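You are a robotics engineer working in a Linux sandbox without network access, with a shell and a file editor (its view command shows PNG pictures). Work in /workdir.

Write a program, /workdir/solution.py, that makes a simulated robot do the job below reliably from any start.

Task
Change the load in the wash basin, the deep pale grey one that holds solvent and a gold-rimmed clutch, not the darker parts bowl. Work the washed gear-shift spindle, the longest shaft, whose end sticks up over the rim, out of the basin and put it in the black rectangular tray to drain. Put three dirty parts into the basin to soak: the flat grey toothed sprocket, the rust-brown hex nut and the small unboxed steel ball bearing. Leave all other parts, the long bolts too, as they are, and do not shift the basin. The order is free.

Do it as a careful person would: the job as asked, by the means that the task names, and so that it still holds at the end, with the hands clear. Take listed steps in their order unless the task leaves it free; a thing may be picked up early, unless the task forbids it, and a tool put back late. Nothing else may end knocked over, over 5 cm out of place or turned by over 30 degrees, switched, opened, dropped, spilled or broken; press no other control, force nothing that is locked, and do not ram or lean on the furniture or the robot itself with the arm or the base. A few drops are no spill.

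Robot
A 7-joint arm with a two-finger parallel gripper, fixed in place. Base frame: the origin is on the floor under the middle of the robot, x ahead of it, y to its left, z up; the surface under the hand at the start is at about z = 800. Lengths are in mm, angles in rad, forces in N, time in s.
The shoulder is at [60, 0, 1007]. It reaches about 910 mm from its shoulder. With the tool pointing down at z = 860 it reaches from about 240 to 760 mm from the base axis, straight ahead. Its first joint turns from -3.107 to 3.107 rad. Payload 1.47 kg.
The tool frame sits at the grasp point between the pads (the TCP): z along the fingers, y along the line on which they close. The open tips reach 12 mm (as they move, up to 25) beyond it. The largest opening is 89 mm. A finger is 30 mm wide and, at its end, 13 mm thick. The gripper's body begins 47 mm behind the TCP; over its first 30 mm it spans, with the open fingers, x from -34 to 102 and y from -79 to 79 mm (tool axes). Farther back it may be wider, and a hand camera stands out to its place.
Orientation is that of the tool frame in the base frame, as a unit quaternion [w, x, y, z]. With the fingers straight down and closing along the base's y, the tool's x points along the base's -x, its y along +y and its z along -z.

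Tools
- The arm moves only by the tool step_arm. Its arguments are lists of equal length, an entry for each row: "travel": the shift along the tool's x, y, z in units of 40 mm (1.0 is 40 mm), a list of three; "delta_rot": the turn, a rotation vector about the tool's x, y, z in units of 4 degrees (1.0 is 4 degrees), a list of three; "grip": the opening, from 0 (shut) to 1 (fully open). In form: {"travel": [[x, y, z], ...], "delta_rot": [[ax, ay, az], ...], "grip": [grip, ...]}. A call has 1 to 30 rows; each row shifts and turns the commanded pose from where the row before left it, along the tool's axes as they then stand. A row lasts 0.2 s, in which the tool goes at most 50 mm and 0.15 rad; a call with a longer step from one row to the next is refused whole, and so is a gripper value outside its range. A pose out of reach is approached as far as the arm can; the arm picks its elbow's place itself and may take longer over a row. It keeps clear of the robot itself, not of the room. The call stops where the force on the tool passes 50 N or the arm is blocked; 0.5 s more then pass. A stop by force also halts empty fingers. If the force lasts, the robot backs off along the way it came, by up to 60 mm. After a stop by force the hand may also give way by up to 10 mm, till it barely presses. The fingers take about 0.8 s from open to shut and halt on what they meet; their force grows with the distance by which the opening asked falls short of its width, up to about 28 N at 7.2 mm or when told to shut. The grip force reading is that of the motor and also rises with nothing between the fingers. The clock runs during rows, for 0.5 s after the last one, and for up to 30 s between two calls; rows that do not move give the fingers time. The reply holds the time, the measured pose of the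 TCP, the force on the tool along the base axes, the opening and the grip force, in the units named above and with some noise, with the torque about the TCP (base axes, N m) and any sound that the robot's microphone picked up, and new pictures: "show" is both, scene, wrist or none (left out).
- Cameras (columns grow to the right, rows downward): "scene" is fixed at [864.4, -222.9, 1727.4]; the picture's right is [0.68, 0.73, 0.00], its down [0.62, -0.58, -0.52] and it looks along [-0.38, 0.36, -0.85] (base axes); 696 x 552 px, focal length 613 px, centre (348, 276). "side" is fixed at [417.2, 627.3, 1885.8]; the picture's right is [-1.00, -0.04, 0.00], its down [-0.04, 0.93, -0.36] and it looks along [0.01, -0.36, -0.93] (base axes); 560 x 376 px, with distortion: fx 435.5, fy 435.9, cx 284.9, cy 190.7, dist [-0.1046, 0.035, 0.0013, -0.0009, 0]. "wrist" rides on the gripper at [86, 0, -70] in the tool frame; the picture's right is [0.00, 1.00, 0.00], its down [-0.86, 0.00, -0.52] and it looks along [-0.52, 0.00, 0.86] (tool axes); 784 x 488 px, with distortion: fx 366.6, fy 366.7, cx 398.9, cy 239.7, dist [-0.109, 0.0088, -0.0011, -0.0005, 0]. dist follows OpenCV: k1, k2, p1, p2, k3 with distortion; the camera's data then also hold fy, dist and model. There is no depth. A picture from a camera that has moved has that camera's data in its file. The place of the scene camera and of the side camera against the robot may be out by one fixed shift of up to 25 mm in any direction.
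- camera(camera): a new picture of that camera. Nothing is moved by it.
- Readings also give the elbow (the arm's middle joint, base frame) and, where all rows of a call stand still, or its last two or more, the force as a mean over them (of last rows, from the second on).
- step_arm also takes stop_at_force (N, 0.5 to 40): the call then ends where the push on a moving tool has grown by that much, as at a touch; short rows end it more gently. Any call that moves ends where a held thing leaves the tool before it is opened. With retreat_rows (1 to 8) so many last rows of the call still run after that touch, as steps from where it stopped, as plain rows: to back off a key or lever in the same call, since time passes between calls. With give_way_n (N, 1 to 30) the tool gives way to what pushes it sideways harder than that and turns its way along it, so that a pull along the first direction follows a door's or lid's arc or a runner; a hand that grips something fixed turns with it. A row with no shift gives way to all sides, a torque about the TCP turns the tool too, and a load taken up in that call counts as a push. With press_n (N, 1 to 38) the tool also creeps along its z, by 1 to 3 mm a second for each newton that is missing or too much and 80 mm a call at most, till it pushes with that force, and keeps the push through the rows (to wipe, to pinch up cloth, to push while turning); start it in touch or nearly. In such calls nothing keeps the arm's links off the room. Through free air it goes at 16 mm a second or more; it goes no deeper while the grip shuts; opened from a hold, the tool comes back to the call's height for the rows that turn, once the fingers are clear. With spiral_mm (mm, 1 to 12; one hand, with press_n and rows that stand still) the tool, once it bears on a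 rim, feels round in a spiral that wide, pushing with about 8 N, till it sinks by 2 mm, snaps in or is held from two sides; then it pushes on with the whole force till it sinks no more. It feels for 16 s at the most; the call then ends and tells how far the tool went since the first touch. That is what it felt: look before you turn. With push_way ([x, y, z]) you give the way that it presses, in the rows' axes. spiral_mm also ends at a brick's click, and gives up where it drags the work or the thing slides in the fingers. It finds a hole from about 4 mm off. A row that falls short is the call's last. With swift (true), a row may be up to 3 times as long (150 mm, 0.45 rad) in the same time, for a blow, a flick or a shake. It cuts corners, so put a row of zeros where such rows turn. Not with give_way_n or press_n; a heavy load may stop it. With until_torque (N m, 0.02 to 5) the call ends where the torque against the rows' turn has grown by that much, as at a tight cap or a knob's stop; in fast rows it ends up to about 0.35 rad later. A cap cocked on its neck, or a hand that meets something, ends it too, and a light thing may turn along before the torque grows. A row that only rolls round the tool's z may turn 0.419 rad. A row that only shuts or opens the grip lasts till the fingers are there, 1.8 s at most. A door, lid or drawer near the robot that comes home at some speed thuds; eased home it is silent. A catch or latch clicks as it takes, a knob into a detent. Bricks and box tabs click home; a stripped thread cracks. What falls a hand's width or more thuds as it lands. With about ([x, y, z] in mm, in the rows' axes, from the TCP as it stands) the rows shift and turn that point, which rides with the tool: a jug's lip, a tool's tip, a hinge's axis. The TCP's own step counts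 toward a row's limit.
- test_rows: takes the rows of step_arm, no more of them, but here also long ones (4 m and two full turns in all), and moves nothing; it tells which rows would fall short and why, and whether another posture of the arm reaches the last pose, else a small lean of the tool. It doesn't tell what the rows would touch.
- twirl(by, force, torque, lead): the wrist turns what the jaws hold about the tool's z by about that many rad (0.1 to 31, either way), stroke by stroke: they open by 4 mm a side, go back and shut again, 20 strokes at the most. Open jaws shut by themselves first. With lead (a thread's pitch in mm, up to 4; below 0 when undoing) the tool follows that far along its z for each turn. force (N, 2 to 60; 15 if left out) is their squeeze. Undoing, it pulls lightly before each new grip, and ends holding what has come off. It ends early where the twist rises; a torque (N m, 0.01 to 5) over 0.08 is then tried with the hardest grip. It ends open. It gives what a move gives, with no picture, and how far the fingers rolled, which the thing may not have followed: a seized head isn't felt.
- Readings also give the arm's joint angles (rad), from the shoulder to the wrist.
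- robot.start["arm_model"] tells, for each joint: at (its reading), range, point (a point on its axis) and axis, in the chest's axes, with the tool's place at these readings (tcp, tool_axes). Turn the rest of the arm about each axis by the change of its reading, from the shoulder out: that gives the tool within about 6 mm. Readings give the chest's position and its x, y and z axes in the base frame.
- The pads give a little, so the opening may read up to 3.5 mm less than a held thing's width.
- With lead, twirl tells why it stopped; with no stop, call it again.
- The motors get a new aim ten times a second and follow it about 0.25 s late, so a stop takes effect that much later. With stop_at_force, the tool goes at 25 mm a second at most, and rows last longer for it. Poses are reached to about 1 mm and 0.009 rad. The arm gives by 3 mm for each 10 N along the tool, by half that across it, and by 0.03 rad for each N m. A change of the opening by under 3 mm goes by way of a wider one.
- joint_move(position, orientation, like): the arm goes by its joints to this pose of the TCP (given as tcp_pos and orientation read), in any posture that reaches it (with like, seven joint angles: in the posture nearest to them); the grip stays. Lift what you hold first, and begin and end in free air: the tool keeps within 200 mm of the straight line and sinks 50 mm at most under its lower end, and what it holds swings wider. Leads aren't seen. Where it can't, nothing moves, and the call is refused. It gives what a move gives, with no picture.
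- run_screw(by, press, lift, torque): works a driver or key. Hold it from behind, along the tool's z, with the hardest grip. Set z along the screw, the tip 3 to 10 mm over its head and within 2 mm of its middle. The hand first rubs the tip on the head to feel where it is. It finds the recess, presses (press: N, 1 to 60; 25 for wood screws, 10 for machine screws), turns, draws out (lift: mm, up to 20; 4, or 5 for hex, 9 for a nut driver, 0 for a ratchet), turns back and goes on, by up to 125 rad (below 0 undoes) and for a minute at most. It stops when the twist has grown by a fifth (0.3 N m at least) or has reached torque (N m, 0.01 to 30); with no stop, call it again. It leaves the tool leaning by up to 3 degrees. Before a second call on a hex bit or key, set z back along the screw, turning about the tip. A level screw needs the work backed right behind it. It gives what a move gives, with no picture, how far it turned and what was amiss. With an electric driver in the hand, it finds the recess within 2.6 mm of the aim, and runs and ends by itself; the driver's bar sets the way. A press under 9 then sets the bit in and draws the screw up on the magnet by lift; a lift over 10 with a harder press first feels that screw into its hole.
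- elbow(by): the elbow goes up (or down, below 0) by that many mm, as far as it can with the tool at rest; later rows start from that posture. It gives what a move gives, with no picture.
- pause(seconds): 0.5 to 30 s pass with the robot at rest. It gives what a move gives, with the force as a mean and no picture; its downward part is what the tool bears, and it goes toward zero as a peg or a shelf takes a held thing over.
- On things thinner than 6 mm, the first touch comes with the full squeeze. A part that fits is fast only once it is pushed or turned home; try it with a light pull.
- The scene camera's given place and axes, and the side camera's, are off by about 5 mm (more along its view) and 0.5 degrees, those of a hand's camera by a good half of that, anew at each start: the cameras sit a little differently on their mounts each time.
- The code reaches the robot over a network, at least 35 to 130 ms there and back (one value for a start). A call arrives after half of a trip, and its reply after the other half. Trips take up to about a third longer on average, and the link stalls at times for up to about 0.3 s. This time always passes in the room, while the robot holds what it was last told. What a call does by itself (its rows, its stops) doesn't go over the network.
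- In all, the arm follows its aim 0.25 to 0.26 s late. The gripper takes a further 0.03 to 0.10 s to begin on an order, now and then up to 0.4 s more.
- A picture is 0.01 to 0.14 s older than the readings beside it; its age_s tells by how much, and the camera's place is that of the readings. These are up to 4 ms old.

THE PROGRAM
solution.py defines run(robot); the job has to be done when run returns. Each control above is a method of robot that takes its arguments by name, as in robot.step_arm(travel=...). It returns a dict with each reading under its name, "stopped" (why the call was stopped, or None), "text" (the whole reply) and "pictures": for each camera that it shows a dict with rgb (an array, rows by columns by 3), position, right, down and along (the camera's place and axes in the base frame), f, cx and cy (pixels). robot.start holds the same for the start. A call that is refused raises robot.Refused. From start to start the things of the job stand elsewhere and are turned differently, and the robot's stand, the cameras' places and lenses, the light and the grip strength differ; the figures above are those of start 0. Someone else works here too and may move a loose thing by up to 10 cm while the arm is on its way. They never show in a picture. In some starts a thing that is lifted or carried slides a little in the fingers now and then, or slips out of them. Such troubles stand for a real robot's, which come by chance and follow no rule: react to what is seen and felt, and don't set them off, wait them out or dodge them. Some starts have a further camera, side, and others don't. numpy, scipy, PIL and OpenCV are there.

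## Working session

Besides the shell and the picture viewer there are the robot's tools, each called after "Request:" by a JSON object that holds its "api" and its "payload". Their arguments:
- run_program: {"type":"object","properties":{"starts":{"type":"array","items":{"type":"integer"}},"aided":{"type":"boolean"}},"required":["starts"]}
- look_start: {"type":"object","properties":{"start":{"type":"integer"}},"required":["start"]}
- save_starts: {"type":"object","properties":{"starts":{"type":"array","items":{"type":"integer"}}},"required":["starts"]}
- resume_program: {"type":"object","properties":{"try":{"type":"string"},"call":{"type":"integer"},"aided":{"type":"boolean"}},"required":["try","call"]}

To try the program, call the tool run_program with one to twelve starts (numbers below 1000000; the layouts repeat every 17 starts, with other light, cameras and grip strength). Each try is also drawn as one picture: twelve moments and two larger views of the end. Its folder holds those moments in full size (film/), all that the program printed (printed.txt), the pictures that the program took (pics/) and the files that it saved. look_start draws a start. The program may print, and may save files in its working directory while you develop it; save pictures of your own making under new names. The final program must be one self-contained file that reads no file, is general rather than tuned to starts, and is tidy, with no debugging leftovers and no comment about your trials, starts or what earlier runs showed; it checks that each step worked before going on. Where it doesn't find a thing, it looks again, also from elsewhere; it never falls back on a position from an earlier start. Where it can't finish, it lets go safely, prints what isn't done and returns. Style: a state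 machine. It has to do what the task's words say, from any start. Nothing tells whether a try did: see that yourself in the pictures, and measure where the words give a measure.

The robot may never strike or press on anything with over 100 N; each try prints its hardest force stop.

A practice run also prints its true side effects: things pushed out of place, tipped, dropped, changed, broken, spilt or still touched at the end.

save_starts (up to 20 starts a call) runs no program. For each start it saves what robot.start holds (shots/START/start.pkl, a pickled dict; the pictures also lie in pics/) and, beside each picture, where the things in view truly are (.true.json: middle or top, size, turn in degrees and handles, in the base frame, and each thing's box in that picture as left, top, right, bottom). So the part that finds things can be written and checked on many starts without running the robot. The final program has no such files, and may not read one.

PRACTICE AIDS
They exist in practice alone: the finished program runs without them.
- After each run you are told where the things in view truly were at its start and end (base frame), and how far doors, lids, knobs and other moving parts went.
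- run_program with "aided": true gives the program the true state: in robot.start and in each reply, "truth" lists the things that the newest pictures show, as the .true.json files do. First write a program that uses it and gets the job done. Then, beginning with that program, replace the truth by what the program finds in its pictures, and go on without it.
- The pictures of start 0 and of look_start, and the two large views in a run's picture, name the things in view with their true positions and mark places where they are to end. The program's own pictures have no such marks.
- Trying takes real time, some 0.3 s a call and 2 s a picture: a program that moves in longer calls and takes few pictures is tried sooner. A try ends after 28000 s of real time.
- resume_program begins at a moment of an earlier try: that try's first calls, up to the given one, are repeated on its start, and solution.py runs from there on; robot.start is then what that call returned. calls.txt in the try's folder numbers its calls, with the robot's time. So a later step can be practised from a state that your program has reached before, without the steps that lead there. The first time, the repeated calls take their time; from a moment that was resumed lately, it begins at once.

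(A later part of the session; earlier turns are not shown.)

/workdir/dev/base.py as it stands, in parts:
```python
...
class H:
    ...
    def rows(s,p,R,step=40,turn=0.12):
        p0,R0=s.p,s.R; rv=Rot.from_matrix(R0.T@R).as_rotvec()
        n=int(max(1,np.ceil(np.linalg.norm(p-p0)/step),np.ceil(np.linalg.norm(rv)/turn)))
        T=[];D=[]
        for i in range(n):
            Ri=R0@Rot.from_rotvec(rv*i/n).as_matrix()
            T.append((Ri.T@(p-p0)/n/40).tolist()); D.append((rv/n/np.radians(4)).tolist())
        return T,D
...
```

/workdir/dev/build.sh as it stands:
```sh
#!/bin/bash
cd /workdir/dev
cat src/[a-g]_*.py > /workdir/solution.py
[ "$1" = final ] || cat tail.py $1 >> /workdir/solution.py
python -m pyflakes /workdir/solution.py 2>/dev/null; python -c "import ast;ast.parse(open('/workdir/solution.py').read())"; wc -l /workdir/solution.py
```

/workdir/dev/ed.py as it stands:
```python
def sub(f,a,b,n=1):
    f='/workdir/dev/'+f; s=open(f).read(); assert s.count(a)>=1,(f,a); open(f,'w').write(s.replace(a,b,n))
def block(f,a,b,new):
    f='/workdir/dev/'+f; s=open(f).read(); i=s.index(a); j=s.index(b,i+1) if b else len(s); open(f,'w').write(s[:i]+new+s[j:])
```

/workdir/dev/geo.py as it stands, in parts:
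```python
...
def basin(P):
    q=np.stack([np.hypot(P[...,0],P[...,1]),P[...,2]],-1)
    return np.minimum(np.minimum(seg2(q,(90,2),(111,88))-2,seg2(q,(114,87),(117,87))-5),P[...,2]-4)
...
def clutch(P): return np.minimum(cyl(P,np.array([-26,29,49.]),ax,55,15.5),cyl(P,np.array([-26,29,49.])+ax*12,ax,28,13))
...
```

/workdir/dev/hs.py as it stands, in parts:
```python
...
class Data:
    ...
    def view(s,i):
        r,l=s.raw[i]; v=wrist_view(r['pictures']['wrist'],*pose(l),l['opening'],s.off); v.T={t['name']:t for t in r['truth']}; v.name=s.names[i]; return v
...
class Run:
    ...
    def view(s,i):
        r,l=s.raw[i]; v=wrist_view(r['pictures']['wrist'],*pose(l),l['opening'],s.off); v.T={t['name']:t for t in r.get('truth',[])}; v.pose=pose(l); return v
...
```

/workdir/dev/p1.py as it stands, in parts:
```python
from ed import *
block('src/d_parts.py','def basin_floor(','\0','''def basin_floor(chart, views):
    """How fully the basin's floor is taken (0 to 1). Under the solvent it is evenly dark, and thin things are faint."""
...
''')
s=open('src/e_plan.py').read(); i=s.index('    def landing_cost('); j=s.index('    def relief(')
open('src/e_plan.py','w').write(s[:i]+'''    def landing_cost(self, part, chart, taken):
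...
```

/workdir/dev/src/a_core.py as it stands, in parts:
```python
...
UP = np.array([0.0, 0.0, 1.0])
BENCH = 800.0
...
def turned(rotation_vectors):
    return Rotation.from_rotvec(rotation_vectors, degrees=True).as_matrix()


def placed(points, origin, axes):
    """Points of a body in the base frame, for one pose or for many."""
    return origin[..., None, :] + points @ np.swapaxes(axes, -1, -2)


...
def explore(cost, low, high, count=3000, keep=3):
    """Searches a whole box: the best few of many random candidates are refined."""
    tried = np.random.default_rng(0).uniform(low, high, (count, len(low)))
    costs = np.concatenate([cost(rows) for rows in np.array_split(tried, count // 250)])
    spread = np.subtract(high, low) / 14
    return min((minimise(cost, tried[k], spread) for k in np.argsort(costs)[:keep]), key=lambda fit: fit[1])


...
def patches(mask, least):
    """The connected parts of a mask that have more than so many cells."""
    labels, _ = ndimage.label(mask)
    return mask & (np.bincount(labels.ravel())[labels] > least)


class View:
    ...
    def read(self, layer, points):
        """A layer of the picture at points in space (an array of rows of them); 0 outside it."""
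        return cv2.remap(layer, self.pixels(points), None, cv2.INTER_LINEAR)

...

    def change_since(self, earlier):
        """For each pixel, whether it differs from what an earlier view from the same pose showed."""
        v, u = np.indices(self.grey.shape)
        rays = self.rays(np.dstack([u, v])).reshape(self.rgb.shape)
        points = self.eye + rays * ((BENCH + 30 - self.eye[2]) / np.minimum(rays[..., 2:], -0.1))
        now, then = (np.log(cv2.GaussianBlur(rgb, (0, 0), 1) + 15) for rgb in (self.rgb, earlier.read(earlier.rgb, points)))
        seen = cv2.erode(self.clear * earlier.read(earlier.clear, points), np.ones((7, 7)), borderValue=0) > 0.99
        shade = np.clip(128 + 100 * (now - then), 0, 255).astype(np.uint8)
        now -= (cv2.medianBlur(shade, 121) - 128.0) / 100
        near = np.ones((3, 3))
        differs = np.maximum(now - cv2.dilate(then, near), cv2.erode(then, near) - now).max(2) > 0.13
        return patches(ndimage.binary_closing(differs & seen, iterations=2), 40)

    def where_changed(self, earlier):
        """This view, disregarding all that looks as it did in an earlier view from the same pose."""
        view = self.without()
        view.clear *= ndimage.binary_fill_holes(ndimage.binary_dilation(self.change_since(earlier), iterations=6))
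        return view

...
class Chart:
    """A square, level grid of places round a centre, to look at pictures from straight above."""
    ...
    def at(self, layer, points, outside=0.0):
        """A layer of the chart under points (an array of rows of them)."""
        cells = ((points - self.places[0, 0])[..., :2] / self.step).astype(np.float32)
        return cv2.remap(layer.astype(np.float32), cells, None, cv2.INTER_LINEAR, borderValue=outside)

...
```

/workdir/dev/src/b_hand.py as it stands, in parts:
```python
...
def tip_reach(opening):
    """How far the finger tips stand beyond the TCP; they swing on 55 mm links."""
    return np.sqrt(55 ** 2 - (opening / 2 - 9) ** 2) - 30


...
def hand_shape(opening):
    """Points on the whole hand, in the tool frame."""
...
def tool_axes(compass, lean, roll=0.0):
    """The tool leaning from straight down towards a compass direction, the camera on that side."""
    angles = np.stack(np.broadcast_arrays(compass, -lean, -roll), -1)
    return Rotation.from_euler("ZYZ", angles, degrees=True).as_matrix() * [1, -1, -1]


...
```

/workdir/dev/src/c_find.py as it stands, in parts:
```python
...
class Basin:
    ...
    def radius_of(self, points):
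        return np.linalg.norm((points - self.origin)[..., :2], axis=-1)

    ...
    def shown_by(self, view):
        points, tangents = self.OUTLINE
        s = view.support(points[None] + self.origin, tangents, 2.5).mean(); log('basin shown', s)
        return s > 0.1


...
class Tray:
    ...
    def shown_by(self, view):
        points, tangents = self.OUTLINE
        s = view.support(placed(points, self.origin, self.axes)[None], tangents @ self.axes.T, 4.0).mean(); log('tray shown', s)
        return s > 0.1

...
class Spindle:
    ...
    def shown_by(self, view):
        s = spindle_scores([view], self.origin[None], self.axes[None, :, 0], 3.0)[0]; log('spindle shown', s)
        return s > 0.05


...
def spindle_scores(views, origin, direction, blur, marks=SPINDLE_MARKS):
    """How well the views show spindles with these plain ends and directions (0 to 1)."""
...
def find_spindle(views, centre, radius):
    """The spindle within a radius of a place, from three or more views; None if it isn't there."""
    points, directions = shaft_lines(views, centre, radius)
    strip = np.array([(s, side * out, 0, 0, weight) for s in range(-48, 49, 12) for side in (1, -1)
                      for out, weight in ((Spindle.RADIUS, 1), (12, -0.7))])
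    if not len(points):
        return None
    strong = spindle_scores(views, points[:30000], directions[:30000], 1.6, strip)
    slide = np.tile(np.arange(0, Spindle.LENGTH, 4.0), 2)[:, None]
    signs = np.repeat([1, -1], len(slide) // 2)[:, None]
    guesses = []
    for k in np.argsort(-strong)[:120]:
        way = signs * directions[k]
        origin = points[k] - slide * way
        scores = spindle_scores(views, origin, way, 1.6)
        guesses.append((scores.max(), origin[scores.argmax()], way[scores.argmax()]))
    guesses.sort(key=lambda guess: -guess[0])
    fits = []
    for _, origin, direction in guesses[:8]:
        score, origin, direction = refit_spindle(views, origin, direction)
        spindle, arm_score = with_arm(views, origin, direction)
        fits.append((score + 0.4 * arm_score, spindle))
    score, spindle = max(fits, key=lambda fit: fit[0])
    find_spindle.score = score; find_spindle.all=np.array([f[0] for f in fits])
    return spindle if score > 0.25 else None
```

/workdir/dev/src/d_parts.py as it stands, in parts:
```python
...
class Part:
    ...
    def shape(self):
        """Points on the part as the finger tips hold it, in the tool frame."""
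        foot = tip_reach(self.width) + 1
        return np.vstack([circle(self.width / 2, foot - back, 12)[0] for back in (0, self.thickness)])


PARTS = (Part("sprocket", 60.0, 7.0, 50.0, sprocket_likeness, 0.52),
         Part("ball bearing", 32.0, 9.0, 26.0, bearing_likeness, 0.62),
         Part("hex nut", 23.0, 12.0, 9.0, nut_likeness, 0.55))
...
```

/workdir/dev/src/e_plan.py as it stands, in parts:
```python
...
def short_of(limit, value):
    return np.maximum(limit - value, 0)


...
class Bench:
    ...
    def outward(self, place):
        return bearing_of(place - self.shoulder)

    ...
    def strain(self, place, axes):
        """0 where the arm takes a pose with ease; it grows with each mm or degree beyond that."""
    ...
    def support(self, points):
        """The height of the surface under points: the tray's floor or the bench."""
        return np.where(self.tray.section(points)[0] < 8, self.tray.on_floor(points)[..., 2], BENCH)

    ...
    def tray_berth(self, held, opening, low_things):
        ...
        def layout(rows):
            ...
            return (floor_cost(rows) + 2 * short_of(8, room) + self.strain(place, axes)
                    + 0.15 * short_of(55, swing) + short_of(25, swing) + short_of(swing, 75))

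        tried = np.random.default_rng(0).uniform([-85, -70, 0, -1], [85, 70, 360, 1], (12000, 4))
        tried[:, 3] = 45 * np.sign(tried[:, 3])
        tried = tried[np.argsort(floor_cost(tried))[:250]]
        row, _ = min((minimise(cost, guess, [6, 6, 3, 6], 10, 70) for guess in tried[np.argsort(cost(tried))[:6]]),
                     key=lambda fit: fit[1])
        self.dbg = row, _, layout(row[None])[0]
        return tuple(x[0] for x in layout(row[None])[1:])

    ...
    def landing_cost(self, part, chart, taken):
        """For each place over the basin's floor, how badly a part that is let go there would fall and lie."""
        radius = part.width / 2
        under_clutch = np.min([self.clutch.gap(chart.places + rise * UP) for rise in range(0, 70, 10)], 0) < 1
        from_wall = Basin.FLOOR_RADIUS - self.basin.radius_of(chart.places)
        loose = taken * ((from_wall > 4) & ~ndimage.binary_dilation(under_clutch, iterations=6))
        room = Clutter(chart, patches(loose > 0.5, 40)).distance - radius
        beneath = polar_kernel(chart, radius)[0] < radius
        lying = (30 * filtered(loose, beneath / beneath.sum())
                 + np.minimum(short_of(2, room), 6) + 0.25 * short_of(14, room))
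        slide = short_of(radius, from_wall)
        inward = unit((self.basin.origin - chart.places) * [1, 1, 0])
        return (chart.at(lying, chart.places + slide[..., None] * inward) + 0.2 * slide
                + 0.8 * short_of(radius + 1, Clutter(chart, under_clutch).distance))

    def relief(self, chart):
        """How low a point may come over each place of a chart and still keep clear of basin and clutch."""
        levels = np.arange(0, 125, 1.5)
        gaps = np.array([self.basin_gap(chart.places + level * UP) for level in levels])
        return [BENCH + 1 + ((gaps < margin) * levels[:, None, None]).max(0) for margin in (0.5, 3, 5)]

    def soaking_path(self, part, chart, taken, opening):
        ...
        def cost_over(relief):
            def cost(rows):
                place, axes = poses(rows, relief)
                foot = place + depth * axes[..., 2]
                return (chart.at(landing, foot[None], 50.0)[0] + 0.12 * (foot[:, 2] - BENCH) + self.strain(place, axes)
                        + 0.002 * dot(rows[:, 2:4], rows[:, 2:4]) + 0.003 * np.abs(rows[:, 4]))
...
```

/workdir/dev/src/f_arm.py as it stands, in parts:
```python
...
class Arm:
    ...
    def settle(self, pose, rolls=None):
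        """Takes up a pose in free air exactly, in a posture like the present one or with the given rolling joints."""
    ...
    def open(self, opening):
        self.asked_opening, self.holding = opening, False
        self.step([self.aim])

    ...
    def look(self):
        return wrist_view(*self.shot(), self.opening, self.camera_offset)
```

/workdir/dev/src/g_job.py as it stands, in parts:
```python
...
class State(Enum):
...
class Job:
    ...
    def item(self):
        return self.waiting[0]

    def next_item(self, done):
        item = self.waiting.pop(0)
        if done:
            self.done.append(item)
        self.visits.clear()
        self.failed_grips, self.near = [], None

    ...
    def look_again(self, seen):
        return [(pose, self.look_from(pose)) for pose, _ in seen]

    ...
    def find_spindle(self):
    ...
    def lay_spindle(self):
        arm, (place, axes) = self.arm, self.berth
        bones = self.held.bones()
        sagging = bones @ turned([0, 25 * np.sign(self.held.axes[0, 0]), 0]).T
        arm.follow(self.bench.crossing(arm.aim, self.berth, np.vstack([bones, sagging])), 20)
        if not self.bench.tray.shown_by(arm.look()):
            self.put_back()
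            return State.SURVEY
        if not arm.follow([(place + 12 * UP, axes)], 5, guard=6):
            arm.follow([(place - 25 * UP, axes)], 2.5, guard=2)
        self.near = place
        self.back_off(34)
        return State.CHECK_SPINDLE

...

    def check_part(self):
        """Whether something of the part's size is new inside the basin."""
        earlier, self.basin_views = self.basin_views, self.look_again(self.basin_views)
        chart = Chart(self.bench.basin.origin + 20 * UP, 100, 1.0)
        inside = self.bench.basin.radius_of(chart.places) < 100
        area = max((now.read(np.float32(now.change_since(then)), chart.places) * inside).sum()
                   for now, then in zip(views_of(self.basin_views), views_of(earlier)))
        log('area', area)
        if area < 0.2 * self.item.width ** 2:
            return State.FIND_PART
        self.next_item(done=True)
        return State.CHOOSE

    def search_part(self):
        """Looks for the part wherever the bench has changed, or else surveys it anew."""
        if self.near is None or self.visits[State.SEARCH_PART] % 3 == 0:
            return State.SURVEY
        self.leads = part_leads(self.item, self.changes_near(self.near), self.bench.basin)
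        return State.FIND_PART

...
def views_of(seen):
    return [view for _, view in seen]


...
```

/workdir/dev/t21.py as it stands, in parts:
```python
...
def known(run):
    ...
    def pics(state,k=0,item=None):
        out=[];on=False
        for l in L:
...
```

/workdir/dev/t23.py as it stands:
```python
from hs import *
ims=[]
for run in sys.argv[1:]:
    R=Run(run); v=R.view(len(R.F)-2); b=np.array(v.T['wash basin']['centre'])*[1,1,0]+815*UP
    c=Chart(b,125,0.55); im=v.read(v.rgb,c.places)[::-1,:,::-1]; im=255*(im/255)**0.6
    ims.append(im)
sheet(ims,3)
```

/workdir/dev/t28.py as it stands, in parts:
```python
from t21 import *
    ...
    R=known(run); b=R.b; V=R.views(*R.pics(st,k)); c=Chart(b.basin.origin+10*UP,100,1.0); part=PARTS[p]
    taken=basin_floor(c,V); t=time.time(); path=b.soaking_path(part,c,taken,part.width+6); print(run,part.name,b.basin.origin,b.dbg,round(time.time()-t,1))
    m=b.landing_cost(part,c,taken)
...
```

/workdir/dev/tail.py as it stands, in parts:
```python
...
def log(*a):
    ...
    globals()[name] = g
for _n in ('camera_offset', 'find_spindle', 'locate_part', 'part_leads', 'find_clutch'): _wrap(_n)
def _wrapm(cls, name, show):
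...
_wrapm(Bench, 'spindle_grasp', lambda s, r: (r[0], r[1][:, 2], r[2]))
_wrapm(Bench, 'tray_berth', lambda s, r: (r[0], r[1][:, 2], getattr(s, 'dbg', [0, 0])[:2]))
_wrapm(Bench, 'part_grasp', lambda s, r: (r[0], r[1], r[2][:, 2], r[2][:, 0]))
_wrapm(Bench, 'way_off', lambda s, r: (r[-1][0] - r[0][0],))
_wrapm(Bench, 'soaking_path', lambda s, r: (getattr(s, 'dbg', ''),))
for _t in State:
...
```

View /workdir/dev/a.png

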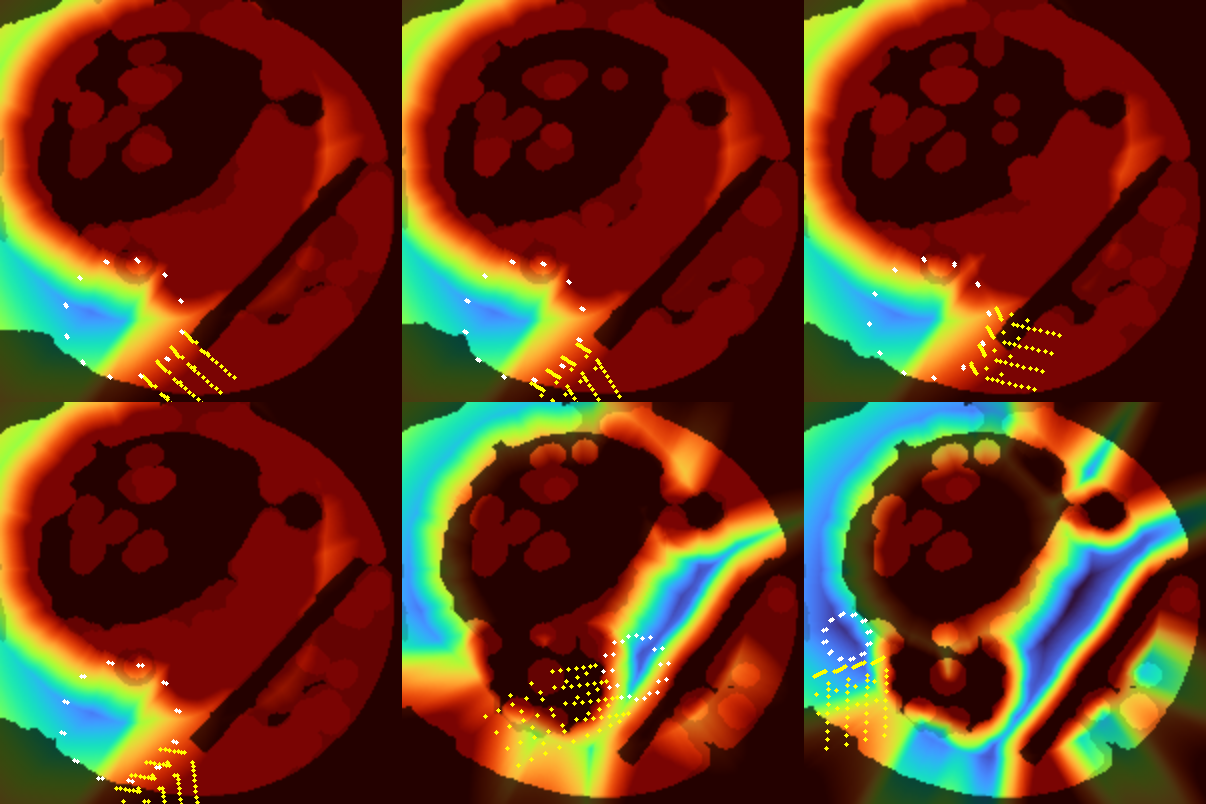

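```bash
cd /workdir/dev; cat > t29.py <<'EOF'
from t21 import *
for run in ('009_start5','009_start3','009_start8'):
    R=known(run); b=R.b; part=PARTS[0]; opening=part.width+5
    depth=tip_reach(part.width)+1; body=np.vstack([hand_shape(opening),part.shape()]); body=body[body[:,2]>-100]
    around=Chart(b.basin.origin,135,1.5); rel=b.relief(around); upright=tool_axes(b.outward(b.basin.origin),0)
    print(run,b.basin.origin,b.clutch.centre-b.basin.origin,b.clutch.axis)
    for relief in rel[1:]:
      for y in (-48,-52,-56,-60):
        out=[]
        for x in (-14,-20,-26,-32,-38):
            def cost(rows):
                axes=turned(np.insert(rows[:,:2],2,0,axis=1))@turned(rows[:,2:]*UP)@upright
                place=b.basin.origin+[x,y,0]-depth*axes[...,2]; P=placed(body,place,axes)
                rise=(np.maximum(around.at(relief,P),BENCH+12)-P[...,2]).max(1)
                return rise+8*b.strain(place+rise[:,None]*UP,axes)+0.005*(rows[:,:2]**2).sum(1)
            row,m=explore(cost,[-35,-50,-100],[35,25,100],2000,2); out.append('%3.0f(%3.0f %3.0f %3.0f)'%(m,*row))
        print(y,*out)
      print()
EOF
python t29.py
```

```text
009_start5 [804.48 155.29 800.  ] [-32.49  35.2   61.25] [-0.44  0.42  0.79]
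-48  66( 34  -4  67)  66( 34  -3  64)  66( 32  -2  62)  66( 31  -2  58)  67( 28  -2  54)
-52  61( 29  -4  67)  62( 28  -3  64)  62( 27  -2  62)  62( 25  -2  57)  62( 22  -1  52)
-56  57( 23  -4  66)  57( 21  -3  63)  57( 20  -2  60)  57( 18  -2  56)  57( 15   0  51)
-60  31(  3  -7  54)  36(  7  -3  58)  45( -6  -4  63)  51( -5  -3  59)  58(-16  -4  54)

-48  70( 35  -4  67)  70( 34  -3  65)  70( 33  -2  62)  71( 31  -1  59)  71( 29  -2  54)
-52  66( 29  -4  66)  66( 29  -3  64)  66( 27  -2  61)  66( 25  -1  58)  67( 23   0  53)
-56  62( 23  -5  65)  62( 23  -3  63)  62( 21  -2  59)  62( 19  -1  56)  64( 12  -1  53)
-60  55( 15  -6  63)  58( 16  -3  61)  57( 14  -2  58)  62(  1  -3  59)  67(-15  -4  54)

009_start3 [804.27 205.64 800.  ] [-31.82  34.67  60.14] [-0.42  0.39  0.82]
-48  65( 34  -4  64)  65( 33  -2  61)  65( 32  -1  59)  65( 30  -1  55)  66( 28  -1  51)
-52  60( 28  -4  63)  60( 27  -3  60)  61( 26  -2  57)  61( 24  -2  53)  61( 21  -1  49)
-56  55( 22  -4  62)  56( 21  -3  59)  56( 19  -2  56)  55( 17  -2  52)  56( 14  -1  47)
-60  35(  7  -6  55)  48(  8 -11  46)  51( 13  -3  52)  53( -2  -5  52)  60(-18  -7  45)

-48  69( 34  -4  64)  69( 33  -3  61)  70( 33  -1  59)  70( 31  -0  55)  70( 28  -3  50)
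-52  65( 28  -4  63)  65( 27  -3  61)  65( 26  -2  58)  66( 24  -1  54)  66( 22   0  50)
-56  60( 23  -5  61)  61( 22  -3  58)  61( 20  -2  56)  61( 18  -1  51)  64( 10  -1  49)
-60  56( 16  -5  60)  57( 15  -4  57)  57( 13  -3  53)  62( -2  -5  54)  68(-20  -8  45)

009_start8 [804.09 254.57 800.  ] [-31.84  34.82  60.13] [-0.42  0.39  0.82]
-48  65( 34  -4  60)  65( 33  -3  57)  65( 31  -2  55)  65( 30  -1  52)  66( 28  -1  47)
-52  60( 28  -5  59)  60( 27  -4  56)  61( 25  -3  53)  60( 24  -2  50)  61( 21  -1  45)
-56  55( 22  -6  57)  56( 21  -4  55)  57( 19  -4  49)  56( 17  -3  48)  57( 14  -2  41)
-60  39(  7  -8  50)  44(  8  -9  45)  52( 13  -5  48)  55( -1  -7  46)  63(-15 -10  39)

-48  69( 34  -4  60)  69( 33  -3  58)  69( 33  -2  55)  70( 30  -1  52)  70( 28  -3  46)
-52  65( 29  -5  59)  65( 28  -4  56)  65( 26  -3  54)  66( 24  -2  50)  66( 22  -1  45)
-56  60( 22  -6  57)  61( 21  -5  53)  61( 20  -3  52)  62( 17  -3  47)  64( 11  -3  44)
-60  56( 16  -7  56)  57( 14  -6  52)  57( 12  -5  48)  63(  2  -6  31)  71(-20 -13  33)
```

```bash
cd /workdir/dev; cat > p2.py <<'EOF'
from ed import *
block('src/a_core.py','    def change_since(','    def where_changed(','''    def change_since(self, earlier):
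        """For each pixel, whether it differs from what an earlier view from the same pose showed."""
        v, u = np.indices(self.grey.shape)
        rays = self.rays(np.dstack([u, v])).reshape(self.rgb.shape)
        points = self.eye + rays * ((BENCH + 30 - self.eye[2]) / np.minimum(rays[..., 2:], -0.1))
        seen = cv2.erode(self.clear * earlier.read(earlier.clear, points), np.ones((11, 11)), borderValue=0) > 0.99
        drift, _ = cv2.phaseCorrelate(*((grey - cv2.GaussianBlur(grey, (0, 0), 2)) * seen
                                        for grey in (self.grey, earlier.read(earlier.grey, points))))
        pixels = earlier.pixels(points) + np.clip(np.float32(drift), -6, 6)
        now, then = (np.log(cv2.GaussianBlur(rgb, (0, 0), 1) + 15)
                     for rgb in (self.rgb, cv2.remap(earlier.rgb, pixels, None, cv2.INTER_LINEAR)))
        shade = np.clip(128 + 100 * (now - then), 0, 255).astype(np.uint8)
        now -= (cv2.medianBlur(shade, 121) - 128.0) / 100
        near = np.ones((3, 3))
        differs = np.maximum(now - cv2.dilate(then, near), cv2.erode(then, near) - now).max(2) > 0.13
        return patches(ndimage.binary_closing(differs & seen, iterations=2), 40)

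''')
sub('src/c_find.py','''        s = view.support(points[None] + self.origin, tangents, 2.5).mean(); log('basin shown', s)
        return s > 0.1''','''        return view.support(points[None] + self.origin, tangents, 2.5).mean() > 0.1''')
sub('src/c_find.py','''        s = view.support(placed(points, self.origin, self.axes)[None], tangents @ self.axes.T, 4.0).mean(); log('tray shown', s)
        return s > 0.1''','''        return view.support(placed(points, self.origin, self.axes)[None], tangents @ self.axes.T, 4.0).mean() > 0.1''')
sub('src/c_find.py','''        s = spindle_scores([view], self.origin[None], self.axes[None, :, 0], 3.0)[0]; log('spindle shown', s)
        return s > 0.05''','''        return spindle_scores([view], self.origin[None], self.axes[None, :, 0], 3.0)[0] > 0.05''')
sub('src/c_find.py','''    find_spindle.score = score; find_spindle.all=np.array([f[0] for f in fits])
''','')
sub('src/e_plan.py','''        self.dbg = row, _, layout(row[None])[0]
''','')
s=open('src/e_plan.py').read()
s='\n'.join(l for l in s.split('\n') if 'self.dbg' not in l); open('src/e_plan.py','w').write(s)
sub('src/e_plan.py','0.12 * (foot[:, 2] - BENCH)','0.16 * (foot[:, 2] - BENCH)')
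sub('src/e_plan.py','+ 0.8 * short_of(radius + 1,','+ 0.6 * short_of(radius + 1,')
sub('src/e_plan.py','(0.5, 3, 5)]','(0.5, 3, 4.5)]')
block('src/g_job.py','    def check_part(','    def search_part(','''    def check_part(self):
        """Whether something of the part's size is new inside the basin."""
        earlier, self.basin_views = self.basin_views, self.look_again(self.basin_views)
        areas = [new_area(self.bench.basin, now, then)
                 for now, then in zip(views_of(self.basin_views), views_of(earlier))]
        if np.median(areas) < 0.2 * self.item.width ** 2:
            return State.FIND_PART
        self.next_item(done=True)
        return State.CHOOSE

''')
open('src/d_parts.py','a').write('''

def new_area(basin, view, earlier):
    """How much of the basin's floor looks different from an earlier view, in square mm."""
    chart = Chart(basin.origin + 20 * UP, 100, 1.0)
    changed = view.read(np.float32(view.change_since(earlier)), chart.places)
    return changed[basin.radius_of(chart.places) < 100].sum()
''')
sub('src/g_job.py','''        if not self.bench.tray.shown_by(arm.look()):''','''        arm.settle(arm.aim)
        if not self.bench.tray.shown_by(arm.look()):''')
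sub('tail.py',"'part_leads', 'find_clutch')","'part_leads', 'find_clutch', 'new_area')")
sub('tail.py',"_wrapm(Bench, 'tray_berth', lambda s, r: (r[0], r[1][:, 2], getattr(s, 'dbg', [0, 0])[:2]))","_wrapm(Bench, 'tray_berth', lambda s, r: (r[0], r[1][:, 2]))\nfor _c in (Basin, Tray, Spindle): _wrapm(_c, 'shown_by', lambda s, r: (type(s).__name__, r))")
sub('tail.py',"lambda s, r: (getattr(s, 'dbg', ''),))","lambda s, r: (repr(r[-1][0] + 24 * r[-1][1][:, 2] - s.basin.origin), r[-1][1][:, 2], len(r)))")
EOF
python p2.py; cat > t26.py <<'EOF'
from t21 import *
for run in ('009_start9','009_start3','009_start8','009_start5','009_start2','009_start6','008_start11'):
    R=known(run); seq=[R.pics('FIND_BASIN',1)]+[R.pics('CHECK_PART',k) for k in range(3)]
    print(run,[[round(new_area(R.b.basin,R.view(j),R.view(i))) for i,j in zip(a,b)] for a,b in zip(seq,seq[1:])])
EOF
python t26.py; sed -i 's/; print(run,part.name,b.basin.origin,b.dbg,/; r=path; print(run,part.name,b.basin.origin,r[-1][0]+24*r[-1][1][:,2]-b.basin.origin,r[-1][1][:,2],/' t28.py; python t28.py
```

```text
009_start9 [[2814, 3727, 3671], [570, 655, 754], [859, 1029, 1273]]
009_start3 [[2996, 3665, 3579], [441, 568, 654], [851, 976, 1061]]
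009_start8 [[2005, 3440, 3521], [472, 621, 677], [334, 564, 842]]
009_start5 [[2375, 3593, 3730], [406, 536, 611], [1477, 1060, 1223]]
009_start2 [[2989, 3683, 3574], [450, 571, 642], [354, 508, 893]]
009_start6 [[3156, 3702, 3419], [447, 547, 621], [1018, 942, 910]]
008_start11 [[4296, 5444, 6388], [943, 514, 406], [480, 1448, 884]]
009_start3 sprocket [804.27 205.64 800.  ] [-37.98 -58.2   62.2 ] [ 0.07 -0.07 -0.99] 8.8
009_start8 sprocket [804.09 254.57 800.  ] [-37.13 -57.31  61.67] [ 0.09  0.06 -0.99] 8.8
009_start5 sprocket [804.48 155.29 800.  ] [-36.77 -57.91  61.98] [ 0.05  0.04 -1.  ] 8.7
008_start11 sprocket [853.61 204.58 800.  ] [-36.66 -56.52  60.62] [ 0.22  0.11 -0.97] 8.2
008_start11 ball bearing [853.61 204.58 800.  ] [ 17.24 -34.12  58.76] [ 0.48 -0.07 -0.88] 8.3
008_start11 hex nut [853.61 204.58 800.  ] [-78.99 -15.06  61.51] [ 0.11  0.05 -0.99] 8.8
```

```bash
cd /workdir/dev; sed -i 's/if np.median(areas) < 0.2/if np.mean(areas) < 0.2/' src/g_job.py; ./build.sh
```

```text
1669 /workdir/solution.py
```

Request:
{"api": "run_program", "payload": {"starts": [0,1,7,10,14,16], "aided": true}}

```text
start 0: the program ran to its end; ended at 373 s after 176 calls; force stops 0; side effects: none; picture: runs/010_start0/film.png
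truly, at the start (base frame, mm): gear-shift spindle middle [842.0, 205.0, 847.0], turned 50.0 degrees; drain tray middle [492.0, 350.0, 833.0], turned 180.0 degrees; front sprocket middle [451.0, 304.0, 812.0], turned -178.0 degrees; wash basin middle [804.0, 206.0, 846.0], turned 90.0 degrees; rusty nut middle [444.0, 220.0, 814.0], turned -178.0 degrees; worn ball bearing middle [252.0, 98.0, 804.0], turned -90.0 degrees; sprocket cover middle [468.0, 51.0, 825.0], turned 90.0 degrees; worn ball bearing inner race middle [252.0, 98.0, 804.0], turned to 0.0 degrees (shut 0.0, open 360.0); long flange bolt middle [502.0, 296.0, 816.0], turned -51.0 degrees; long flange bolt middle [417.0, 384.0, 811.0], turned -110.0 degrees; kick-start lever boss middle [634.0, 164.0, 811.0], turned to -0.0 degrees (shut 0.0, open -95.0); kick-start lever middle [647.0, 51.0, 815.0], turned 90.0 degrees; clutch cover middle [510.0, -202.0, 842.0], turned 90.0 degrees; long flange bolt middle [562.0, 397.0, 820.0], turned -156.0 degrees; flat screwdriver middle [225.0, -150.0, 815.0], turned 92.0 degrees; long flange bolt middle [433.0, 461.0, 812.0], turned -92.0 degrees
truly, at the end (base frame, mm): gear-shift spindle middle [526.0, 380.0, 817.0], turned 113.0 degrees; drain tray middle [493.0, 351.0, 833.0], turned 180.0 degrees; front sprocket middle [772.0, 160.0, 808.0], turned -109.0 degrees; wash basin middle [804.0, 206.0, 846.0], turned 90.0 degrees; rusty nut middle [729.0, 192.0, 810.0], turned 77.0 degrees; worn ball bearing middle [855.0, 229.0, 813.0], turned -155.0 degrees; sprocket cover middle [468.0, 51.0, 825.0], turned 90.0 degrees; clutch cover middle [510.0, -202.0, 842.0], turned 90.0 degrees; flat screwdriver middle [225.0, -150.0, 815.0], turned 92.0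 degrees; kick-start lever middle [647.0, 51.0, 815.0], turned 90.0 degrees; kick-start lever boss middle [634.0, 164.0, 811.0], turned to -0.0 degrees (shut 0.0, open -95.0); long flange bolt middle [502.0, 297.0, 818.0], turned -51.0 degrees
truly, parts that move: worn ball bearing inner race turns from 0 (shut) to 360 (open) degrees: 0 at the start, 0 to 0 on the way, 0 at the end; kick-start lever boss turns from 0 (shut) to -95 (open) degrees: -0 at the start, -0 to -0 on the way, -0 at the end; degreaser bottle trigger turns from 0 (shut) to 20 (open) degrees: -0 at the start, -0 to -0 on the way, -0 at the end; caliper slider slides from 0 (shut) to 150 (open) mm: -0 at the start, -0 to -0 on the way, -0 at the end; bearing box lid turns from 0 (shut) to 150 (open) degrees: -0 at the start, -0 to -0 on the way, -0 at the end; bearing box lid turns from 0 (shut) to 150 (open) degrees: -0 at the start, -0 to -0 on the way, -0 at the end; bearing box lid turns from 0 (shut) to 150 (open) degrees: -0 at the start, -0 to -0 on the way, -0 at the end

start 1: the program ran to its end; ended at 366 s after 176 calls; force stops 0; side effects: none; picture: runs/010_start1/film.png
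truly, at the start (base frame, mm): gear-shift spindle middle [842.0, 155.0, 847.0], turned 50.0 degrees; drain tray middle [492.0, 300.0, 833.0], turned 180.0 degrees; front sprocket middle [451.0, 253.0, 812.0], turned -178.0 degrees; wash basin middle [804.0, 155.0, 846.0], turned 90.0 degrees; rusty nut middle [445.0, 169.0, 814.0], turned -178.0 degrees; worn ball bearing middle [316.0, 21.0, 804.0], turned -146.0 degrees; clutch cover middle [510.0, -252.0, 842.0], turned 90.0 degrees; sprocket cover middle [468.0, 0.0, 825.0], turned 90.0 degrees; flat screwdriver middle [225.0, -200.0, 815.0], turned 92.0 degrees; worn ball bearing inner race middle [316.0, 21.0, 804.0], turned to 0.0 degrees (shut 0.0, open 360.0); oil-filter rotor cover middle [695.0, -307.0, 875.0], turned 93.0 degrees; kick-start lever middle [647.0, 1.0, 815.0], turned 90.0 degrees
truly, at the end (base frame, mm): gear-shift spindle middle [525.0, 327.0, 817.0], turned 115.0 degrees; drain tray middle [493.0, 300.0, 833.0], turned 180.0 degrees; front sprocket middle [782.0, 115.0, 809.0], turned -127.0 degrees; wash basin middle [804.0, 155.0, 846.0], turned 90.0 degrees; rusty nut middle [877.0, 123.0, 816.0], turned 140.0 degrees; worn ball bearing middle [736.0, 132.0, 808.0], turned -105.0 degrees; sprocket cover middle [468.0, 0.0, 825.0], turned 90.0 degrees; clutch cover middle [510.0, -252.0, 842.0], turned 90.0 degrees; long flange bolt middle [503.0, 247.0, 818.0], turned -51.0 degrees; kick-start lever boss middle [634.0, 114.0, 811.0], turned to -0.0 degrees (shut 0.0, open -95.0); kick-start lever middle [647.0, 1.0, 815.0], turned 90.0 degrees; flat screwdriver middle [225.0, -200.0, 815.0], turned 92.0 degrees
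truly, parts that move: worn ball bearing inner race turns from 0 (shut) to 360 (open) degrees: 0 at the start, 0 to 0 on the way, 0 at the end; kick-start lever boss turns from 0 (shut) to -95 (open) degrees: -0 at the start, -0 to -0 on the way, -0 at the end; caliper slider slides from 0 (shut) to 150 (open) mm: -0 at the start, -0 to -0 on the way, -0 at the end; degreaser bottle trigger turns from 0 (shut) to 20 (open) degrees: -0 at the start, -0 to -0 on the way, -0 at the end; bearing box lid turns from 0 (shut) to 150 (open) degrees: -0 at the start, -0 to -0 on the way, -0 at the end; bearing box lid turns from 0 (shut) to 150 (open) degrees: -0 at the start, -0 to -0 on the way, -0 at the end; bearing box lid turns from 0 (shut) to 150 (open) degrees: -0 at the start, -0 to -0 on the way, -0 at the end

start 7: the program ran to its end; ended at 460 s after 223 calls; force stops 0; side effects: none; picture: runs/010_start7/film.png
truly, at the start (base frame, mm): gear-shift spindle middle [842.0, 205.0, 847.0], turned 50.0 degrees; drain tray middle [492.0, 350.0, 833.0], turned 180.0 degrees; front sprocket middle [451.0, 303.0, 812.0], turned -178.0 degrees; wash basin middle [804.0, 205.0, 846.0], turned 90.0 degrees; rusty nut middle [445.0, 219.0, 814.0], turned -178.0 degrees; worn ball bearing middle [241.0, 122.0, 804.0], turned 28.0 degrees; clutch cover middle [510.0, -202.0, 842.0], turned 90.0 degrees; sprocket cover middle [468.0, 50.0, 825.0], turned 90.0 degrees; oil-filter rotor cover middle [695.0, -257.0, 875.0], turned 93.0 degrees; kick-start lever middle [647.0, 51.0, 815.0], turned 90.0 degrees; oil pump middle [708.0, -179.0, 822.0], turned 40.0 degrees; flat screwdriver middle [225.0, -150.0, 815.0], turned 92.0 degrees
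truly, at the end (base frame, mm): gear-shift spindle middle [528.0, 381.0, 817.0], turned 118.0 degrees; drain tray middle [493.0, 350.0, 833.0], turned 180.0 degrees; front sprocket middle [761.0, 176.0, 808.0], turned -1.0 degrees; wash basin middle [804.0, 205.0, 846.0], turned 90.0 degrees; rusty nut middle [803.0, 166.0, 810.0], turned 45.0 degrees; worn ball bearing middle [782.0, 143.0, 814.0], turned -63.0 degrees; sprocket cover middle [468.0, 50.0, 825.0], turned 90.0 degrees; clutch cover middle [510.0, -202.0, 842.0], turned 90.0 degrees; flat screwdriver middle [225.0, -150.0, 815.0], turned 92.0 degrees; kick-start lever middle [647.0, 51.0, 815.0], turned 90.0 degrees; kick-start lever boss middle [634.0, 164.0, 811.0], turned to -0.0 degrees (shut 0.0, open -95.0); long flange bolt middle [503.0, 297.0, 818.0], turned -51.0 degrees
truly, parts that move: worn ball bearing inner race turns from 0 (shut) to 360 (open) degrees: 0 at the start, 0 to 0 on the way, -0 at the end; kick-start lever boss turns from 0 (shut) to -95 (open) degrees: -0 at the start, -0 to -0 on the way, -0 at the end; degreaser bottle trigger turns from 0 (shut) to 20 (open) degrees: -0 at the start, -0 to -0 on the way, -0 at the end; caliper slider slides from 0 (shut) to 150 (open) mm: -0 at the start, -0 to -0 on the way, -0 at the end; bearing box lid turns from 0 (shut) to 150 (open) degrees: -0 at the start, -0 to -0 on the way, -0 at the end; bearing box lid turns from 0 (shut) to 150 (open) degrees: -0 at the start, -0 to -0 on the way, -0 at the end; bearing box lid turns from 0 (shut) to 150 (open) degrees: -0 at the start, -0 to -0 on the way, -0 at the end

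start 10: the program ran to its end; ended at 363 s after 175 calls; force stops 0; side effects: none; picture: runs/010_start10/film.png
truly, at the start (base frame, mm): gear-shift spindle middle [842.0, 205.0, 847.0], turned 50.0 degrees; drain tray middle [492.0, 350.0, 833.0], turned 180.0 degrees; front sprocket middle [451.0, 303.0, 812.0], turned -178.0 degrees; wash basin middle [804.0, 205.0, 846.0], turned 90.0 degrees; rusty nut middle [445.0, 219.0, 814.0], turned -178.0 degrees; worn ball bearing middle [292.0, 154.0, 804.0], turned -40.0 degrees; clutch cover middle [510.0, -202.0, 842.0], turned 90.0 degrees; sprocket cover middle [468.0, 50.0, 825.0], turned 90.0 degrees; flat screwdriver middle [225.0, -150.0, 815.0], turned 92.0 degrees; worn ball bearing inner race middle [292.0, 154.0, 804.0], turned to 0.0 degrees (shut 0.0, open 360.0)
truly, at the end (base frame, mm): gear-shift spindle middle [525.0, 378.0, 817.0], turned 114.0 degrees; drain tray middle [493.0, 350.0, 833.0], turned 180.0 degrees; front sprocket middle [777.0, 159.0, 809.0], turned -127.0 degrees; wash basin middle [804.0, 205.0, 846.0], turned 90.0 degrees; rusty nut middle [730.0, 189.0, 810.0], turned 125.0 degrees; worn ball bearing middle [849.0, 230.0, 808.0], turned -39.0 degrees; sprocket cover middle [468.0, 50.0, 825.0], turned 90.0 degrees; clutch cover middle [510.0, -202.0, 842.0], turned 90.0 degrees; flat screwdriver middle [225.0, -150.0, 815.0], turned 92.0 degrees; kick-start lever middle [647.0, 51.0, 815.0], turned 90.0 degrees; kick-start lever boss middle [634.0, 164.0, 811.0], turned to -0.0 degrees (shut 0.0, open -95.0); long flange bolt middle [503.0, 297.0, 818.0], turned -51.0 degrees
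truly, parts that move: worn ball bearing inner race turns from 0 (shut) to 360 (open) degrees: 0 at the start, 0 to 0 on the way, 0 at the end; kick-start lever boss turns from 0 (shut) to -95 (open) degrees: -0 at the start, -0 to -0 on the way, -0 at the end; degreaser bottle trigger turns from 0 (shut) to 20 (open) degrees: -0 at the start, -0 to -0 on the way, -0 at the end; caliper slider slides from 0 (shut) to 150 (open) mm: -0 at the start, -0 to -0 on the way, -0 at the end; bearing box lid turns from 0 (shut) to 150 (open) degrees: -0 at the start, -0 to -0 on the way, -0 at the end; bearing box lid turns from 0 (shut) to 150 (open) degrees: -0 at the start, -0 to -0 on the way, -0 at the end; bearing box lid turns from 0 (shut) to 150 (open) degrees: -0 at the start, -0 to -0 on the way, -0 at the end

start 14: the program ran to its end; ended at 455 s after 202 calls; force stops 0; side effects: none; picture: runs/010_start14/film.png
truly, at the start (base frame, mm): gear-shift spindle middle [842.0, 155.0, 847.0], turned 50.0 degrees; drain tray middle [492.0, 300.0, 833.0], turned 180.0 degrees; front sprocket middle [451.0, 254.0, 812.0], turned -178.0 degrees; wash basin middle [804.0, 156.0, 846.0], turned 90.0 degrees; rusty nut middle [444.0, 170.0, 814.0], turned -178.0 degrees; worn ball bearing middle [234.0, 74.0, 804.0], turned 27.0 degrees; rubber mallet middle [260.0, 320.0, 829.0], turned 94.0 degrees; long flange bolt middle [417.0, 334.0, 811.0], turned -110.0 degrees; long flange bolt middle [433.0, 411.0, 812.0], turned -92.0 degrees; long flange bolt middle [502.0, 246.0, 816.0], turned -51.0 degrees; caliper slider middle [361.0, 521.0, 803.0], slid to -0.0 (shut 0.0, open 150.0); long flange bolt middle [562.0, 347.0, 820.0], turned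 -156.0 degrees; vernier caliper middle [370.0, 599.0, 803.0], turned 90.0 degrees; worn ball bearing inner race middle [234.0, 74.0, 804.0], turned to 0.0 degrees (shut 0.0, open 360.0)
truly, at the end (base frame, mm): gear-shift spindle middle [499.0, 306.0, 817.0], turned 120.0 degrees; drain tray middle [493.0, 301.0, 833.0], turned 180.0 degrees; front sprocket middle [776.0, 106.0, 809.0], turned -167.0 degrees; wash basin middle [804.0, 156.0, 846.0], turned 90.0 degrees; rusty nut middle [738.0, 128.0, 810.0], turned 109.0 degrees; worn ball bearing middle [857.0, 181.0, 808.0], turned 15.0 degrees; sprocket cover middle [468.0, 1.0, 825.0], turned 90.0 degrees; clutch cover middle [510.0, -252.0, 842.0], turned 90.0 degrees; long flange bolt middle [502.0, 247.0, 818.0], turned -51.0 degrees; kick-start lever boss middle [634.0, 114.0, 811.0], turned to -0.0 degrees (shut 0.0, open -95.0); kick-start lever middle [647.0, 1.0, 815.0], turned 90.0 degrees; flat screwdriver middle [225.0, -200.0, 815.0], turned 92.0 degrees
truly, parts that move: caliper slider slides from 0 (shut) to 150 (open) mm: -0 at the start, -0 to -0 on the way, -0 at the end; worn ball bearing inner race turns from 0 (shut) to 360 (open) degrees: 0 at the start, 0 to 0 on the way, 0 at the end; kick-start lever boss turns from 0 (shut) to -95 (open) degrees: -0 at the start, -0 to -0 on the way, -0 at the end; degreaser bottle trigger turns from 0 (shut) to 20 (open) degrees: -0 at the start, -0 to -0 on the way, -0 at the end; bearing box lid turns from 0 (shut) to 150 (open) degrees: -0 at the start, -0 to -0 on the way, -0 at the end; bearing box lid turns from 0 (shut) to 150 (open) degrees: -0 at the start, -0 to -0 on the way, -0 at the end; bearing box lid turns from 0 (shut) to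 150 (open) degrees: -0 at the start, -0 to -0 on the way, -0 at the end

start 16: the program ran to its end; ended at 363 s after 175 calls; force stops 0; side effects: none; picture: runs/010_start16/film.png
truly, at the start (base frame, mm): gear-shift spindle middle [842.0, 205.0, 847.0], turned 50.0 degrees; drain tray middle [492.0, 350.0, 833.0], turned 180.0 degrees; front sprocket middle [451.0, 304.0, 812.0], turned -178.0 degrees; wash basin middle [804.0, 206.0, 846.0], turned 90.0 degrees; rusty nut middle [444.0, 220.0, 814.0], turned -178.0 degrees; worn ball bearing middle [235.0, 76.0, 804.0], turned -41.0 degrees; rubber mallet middle [260.0, 370.0, 829.0], turned 94.0 degrees; long flange bolt middle [417.0, 384.0, 811.0], turned -110.0 degrees
truly, at the end (base frame, mm): gear-shift spindle middle [526.0, 377.0, 817.0], turned 112.0 degrees; drain tray middle [493.0, 351.0, 833.0], turned 180.0 degrees; front sprocket middle [775.0, 159.0, 808.0], turned -115.0 degrees; wash basin middle [804.0, 206.0, 846.0], turned 90.0 degrees; rusty nut middle [732.0, 188.0, 810.0], turned 92.0 degrees; worn ball bearing middle [867.0, 230.0, 815.0], turned -115.0 degrees; sprocket cover middle [468.0, 51.0, 825.0], turned 90.0 degrees; clutch cover middle [510.0, -202.0, 842.0], turned 90.0 degrees; flat screwdriver middle [225.0, -150.0, 815.0], turned 92.0 degrees; kick-start lever middle [647.0, 51.0, 815.0], turned 90.0 degrees; kick-start lever boss middle [634.0, 164.0, 811.0], turned to 0.0 degrees (shut 0.0, open -95.0); long flange bolt middle [502.0, 297.0, 818.0], turned -51.0 degrees
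truly, parts that move: worn ball bearing inner race turns from 0 (shut) to 360 (open) degrees: 0 at the start, -0.1 to 0 on the way, -0.1 at the end; kick-start lever boss turns from 0 (shut) to -95 (open) degrees: -0 at the start, -0 to -0 on the way, 0 at the end; degreaser bottle trigger turns from 0 (shut) to 20 (open) degrees: -0 at the start, -0 to -0 on the way, -0 at the end; caliper slider slides from 0 (shut) to 150 (open) mm: -0 at the start, -0 to -0 on the way, -0 at the end; bearing box lid turns from 0 (shut) to 150 (open) degrees: -0 at the start, -0 to -0 on the way, -0 at the end; bearing box lid turns from 0 (shut) to 150 (open) degrees: -0 at the start, -0 to -0 on the way, -0 at the end; bearing box lid turns from 0 (shut) to 150 (open) degrees: -0 at the start, -0 to -0 on the way, -0 at the end
```

```bash
cd /workdir/dev; python sumy.py 010; grep -h soaking_path ../runs/010_start{1,7,0}/log.txt | cut -c1-140; python t23.py 010_start{0,1,7,10,14,16}
```

```text
010_start0 SURVEY G:spin f G:spr h63 f G:bal h36 f G:hex h60 touch@RELEASE
010_start1 SURVEY G:spin f G:spr h62 F1.7 f G:bal h63 f G:hex h21 touch@RELEASE
010_start7 SURVEY G:spin f G:spr h61 SLIP@CARRY[732.1,164.6,953.6] f G:bal h36 f SEARCH_PART f G:bal h36 f f G:bal h36 f G:hex h46
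010_start10 SURVEY G:spin f G:spr h62 f G:bal h36 f G:hex h61
010_start14 SURVEY G:spin SLIP@LIFT_[855.8,199.0,947.0] SEARCH_SPINDLE G:spin f G:spr h58 f G:bal h33 f G:hex h61
010_start16 SURVEY G:spin f G:spr h61 f G:bal h35 f G:hex h61
    soaking_path [7.7] array([-39.72, -58.93,  61.75]) [ 0.05 -0.22 -0.97] 7
    soaking_path [6.7] array([-76.05, -25.12,  63.22]) [ 0.03  0.09 -1.  ] 7
    soaking_path [8.0] array([ 63.72, -38.12,  21.2 ]) [ 0.43 -0.19 -0.88] 9
    soaking_path [9.3] array([-38.37, -56.79,  61.05]) [ 0.04  0.05 -1.  ] 7
    soaking_path [7.8] array([-23.43, -69.06,  36.2 ]) [ 0.07  0.04 -1.  ] 8
    soaking_path [7.0] array([-23.43, -69.06,  36.2 ]) [ 0.07  0.04 -1.  ] 8
    soaking_path [7.2] array([-23.43, -69.06,  36.2 ]) [ 0.07  0.04 -1.  ] 8
    soaking_path [8.6] array([ -0.36, -41.01,  46.46]) [ 0.19  0.03 -0.98] 8
    soaking_path [8.1] array([-39.17, -58.09,  62.58]) [ 0.08 -0.14 -0.99] 7
    soaking_path [7.4] array([52.68, 20.66, 36.06]) [ 0.35  0.41 -0.84] 8
    soaking_path [6.7] array([-79.03, -15.33,  60.43]) [ 0.02  0.14 -0.99] 7
```

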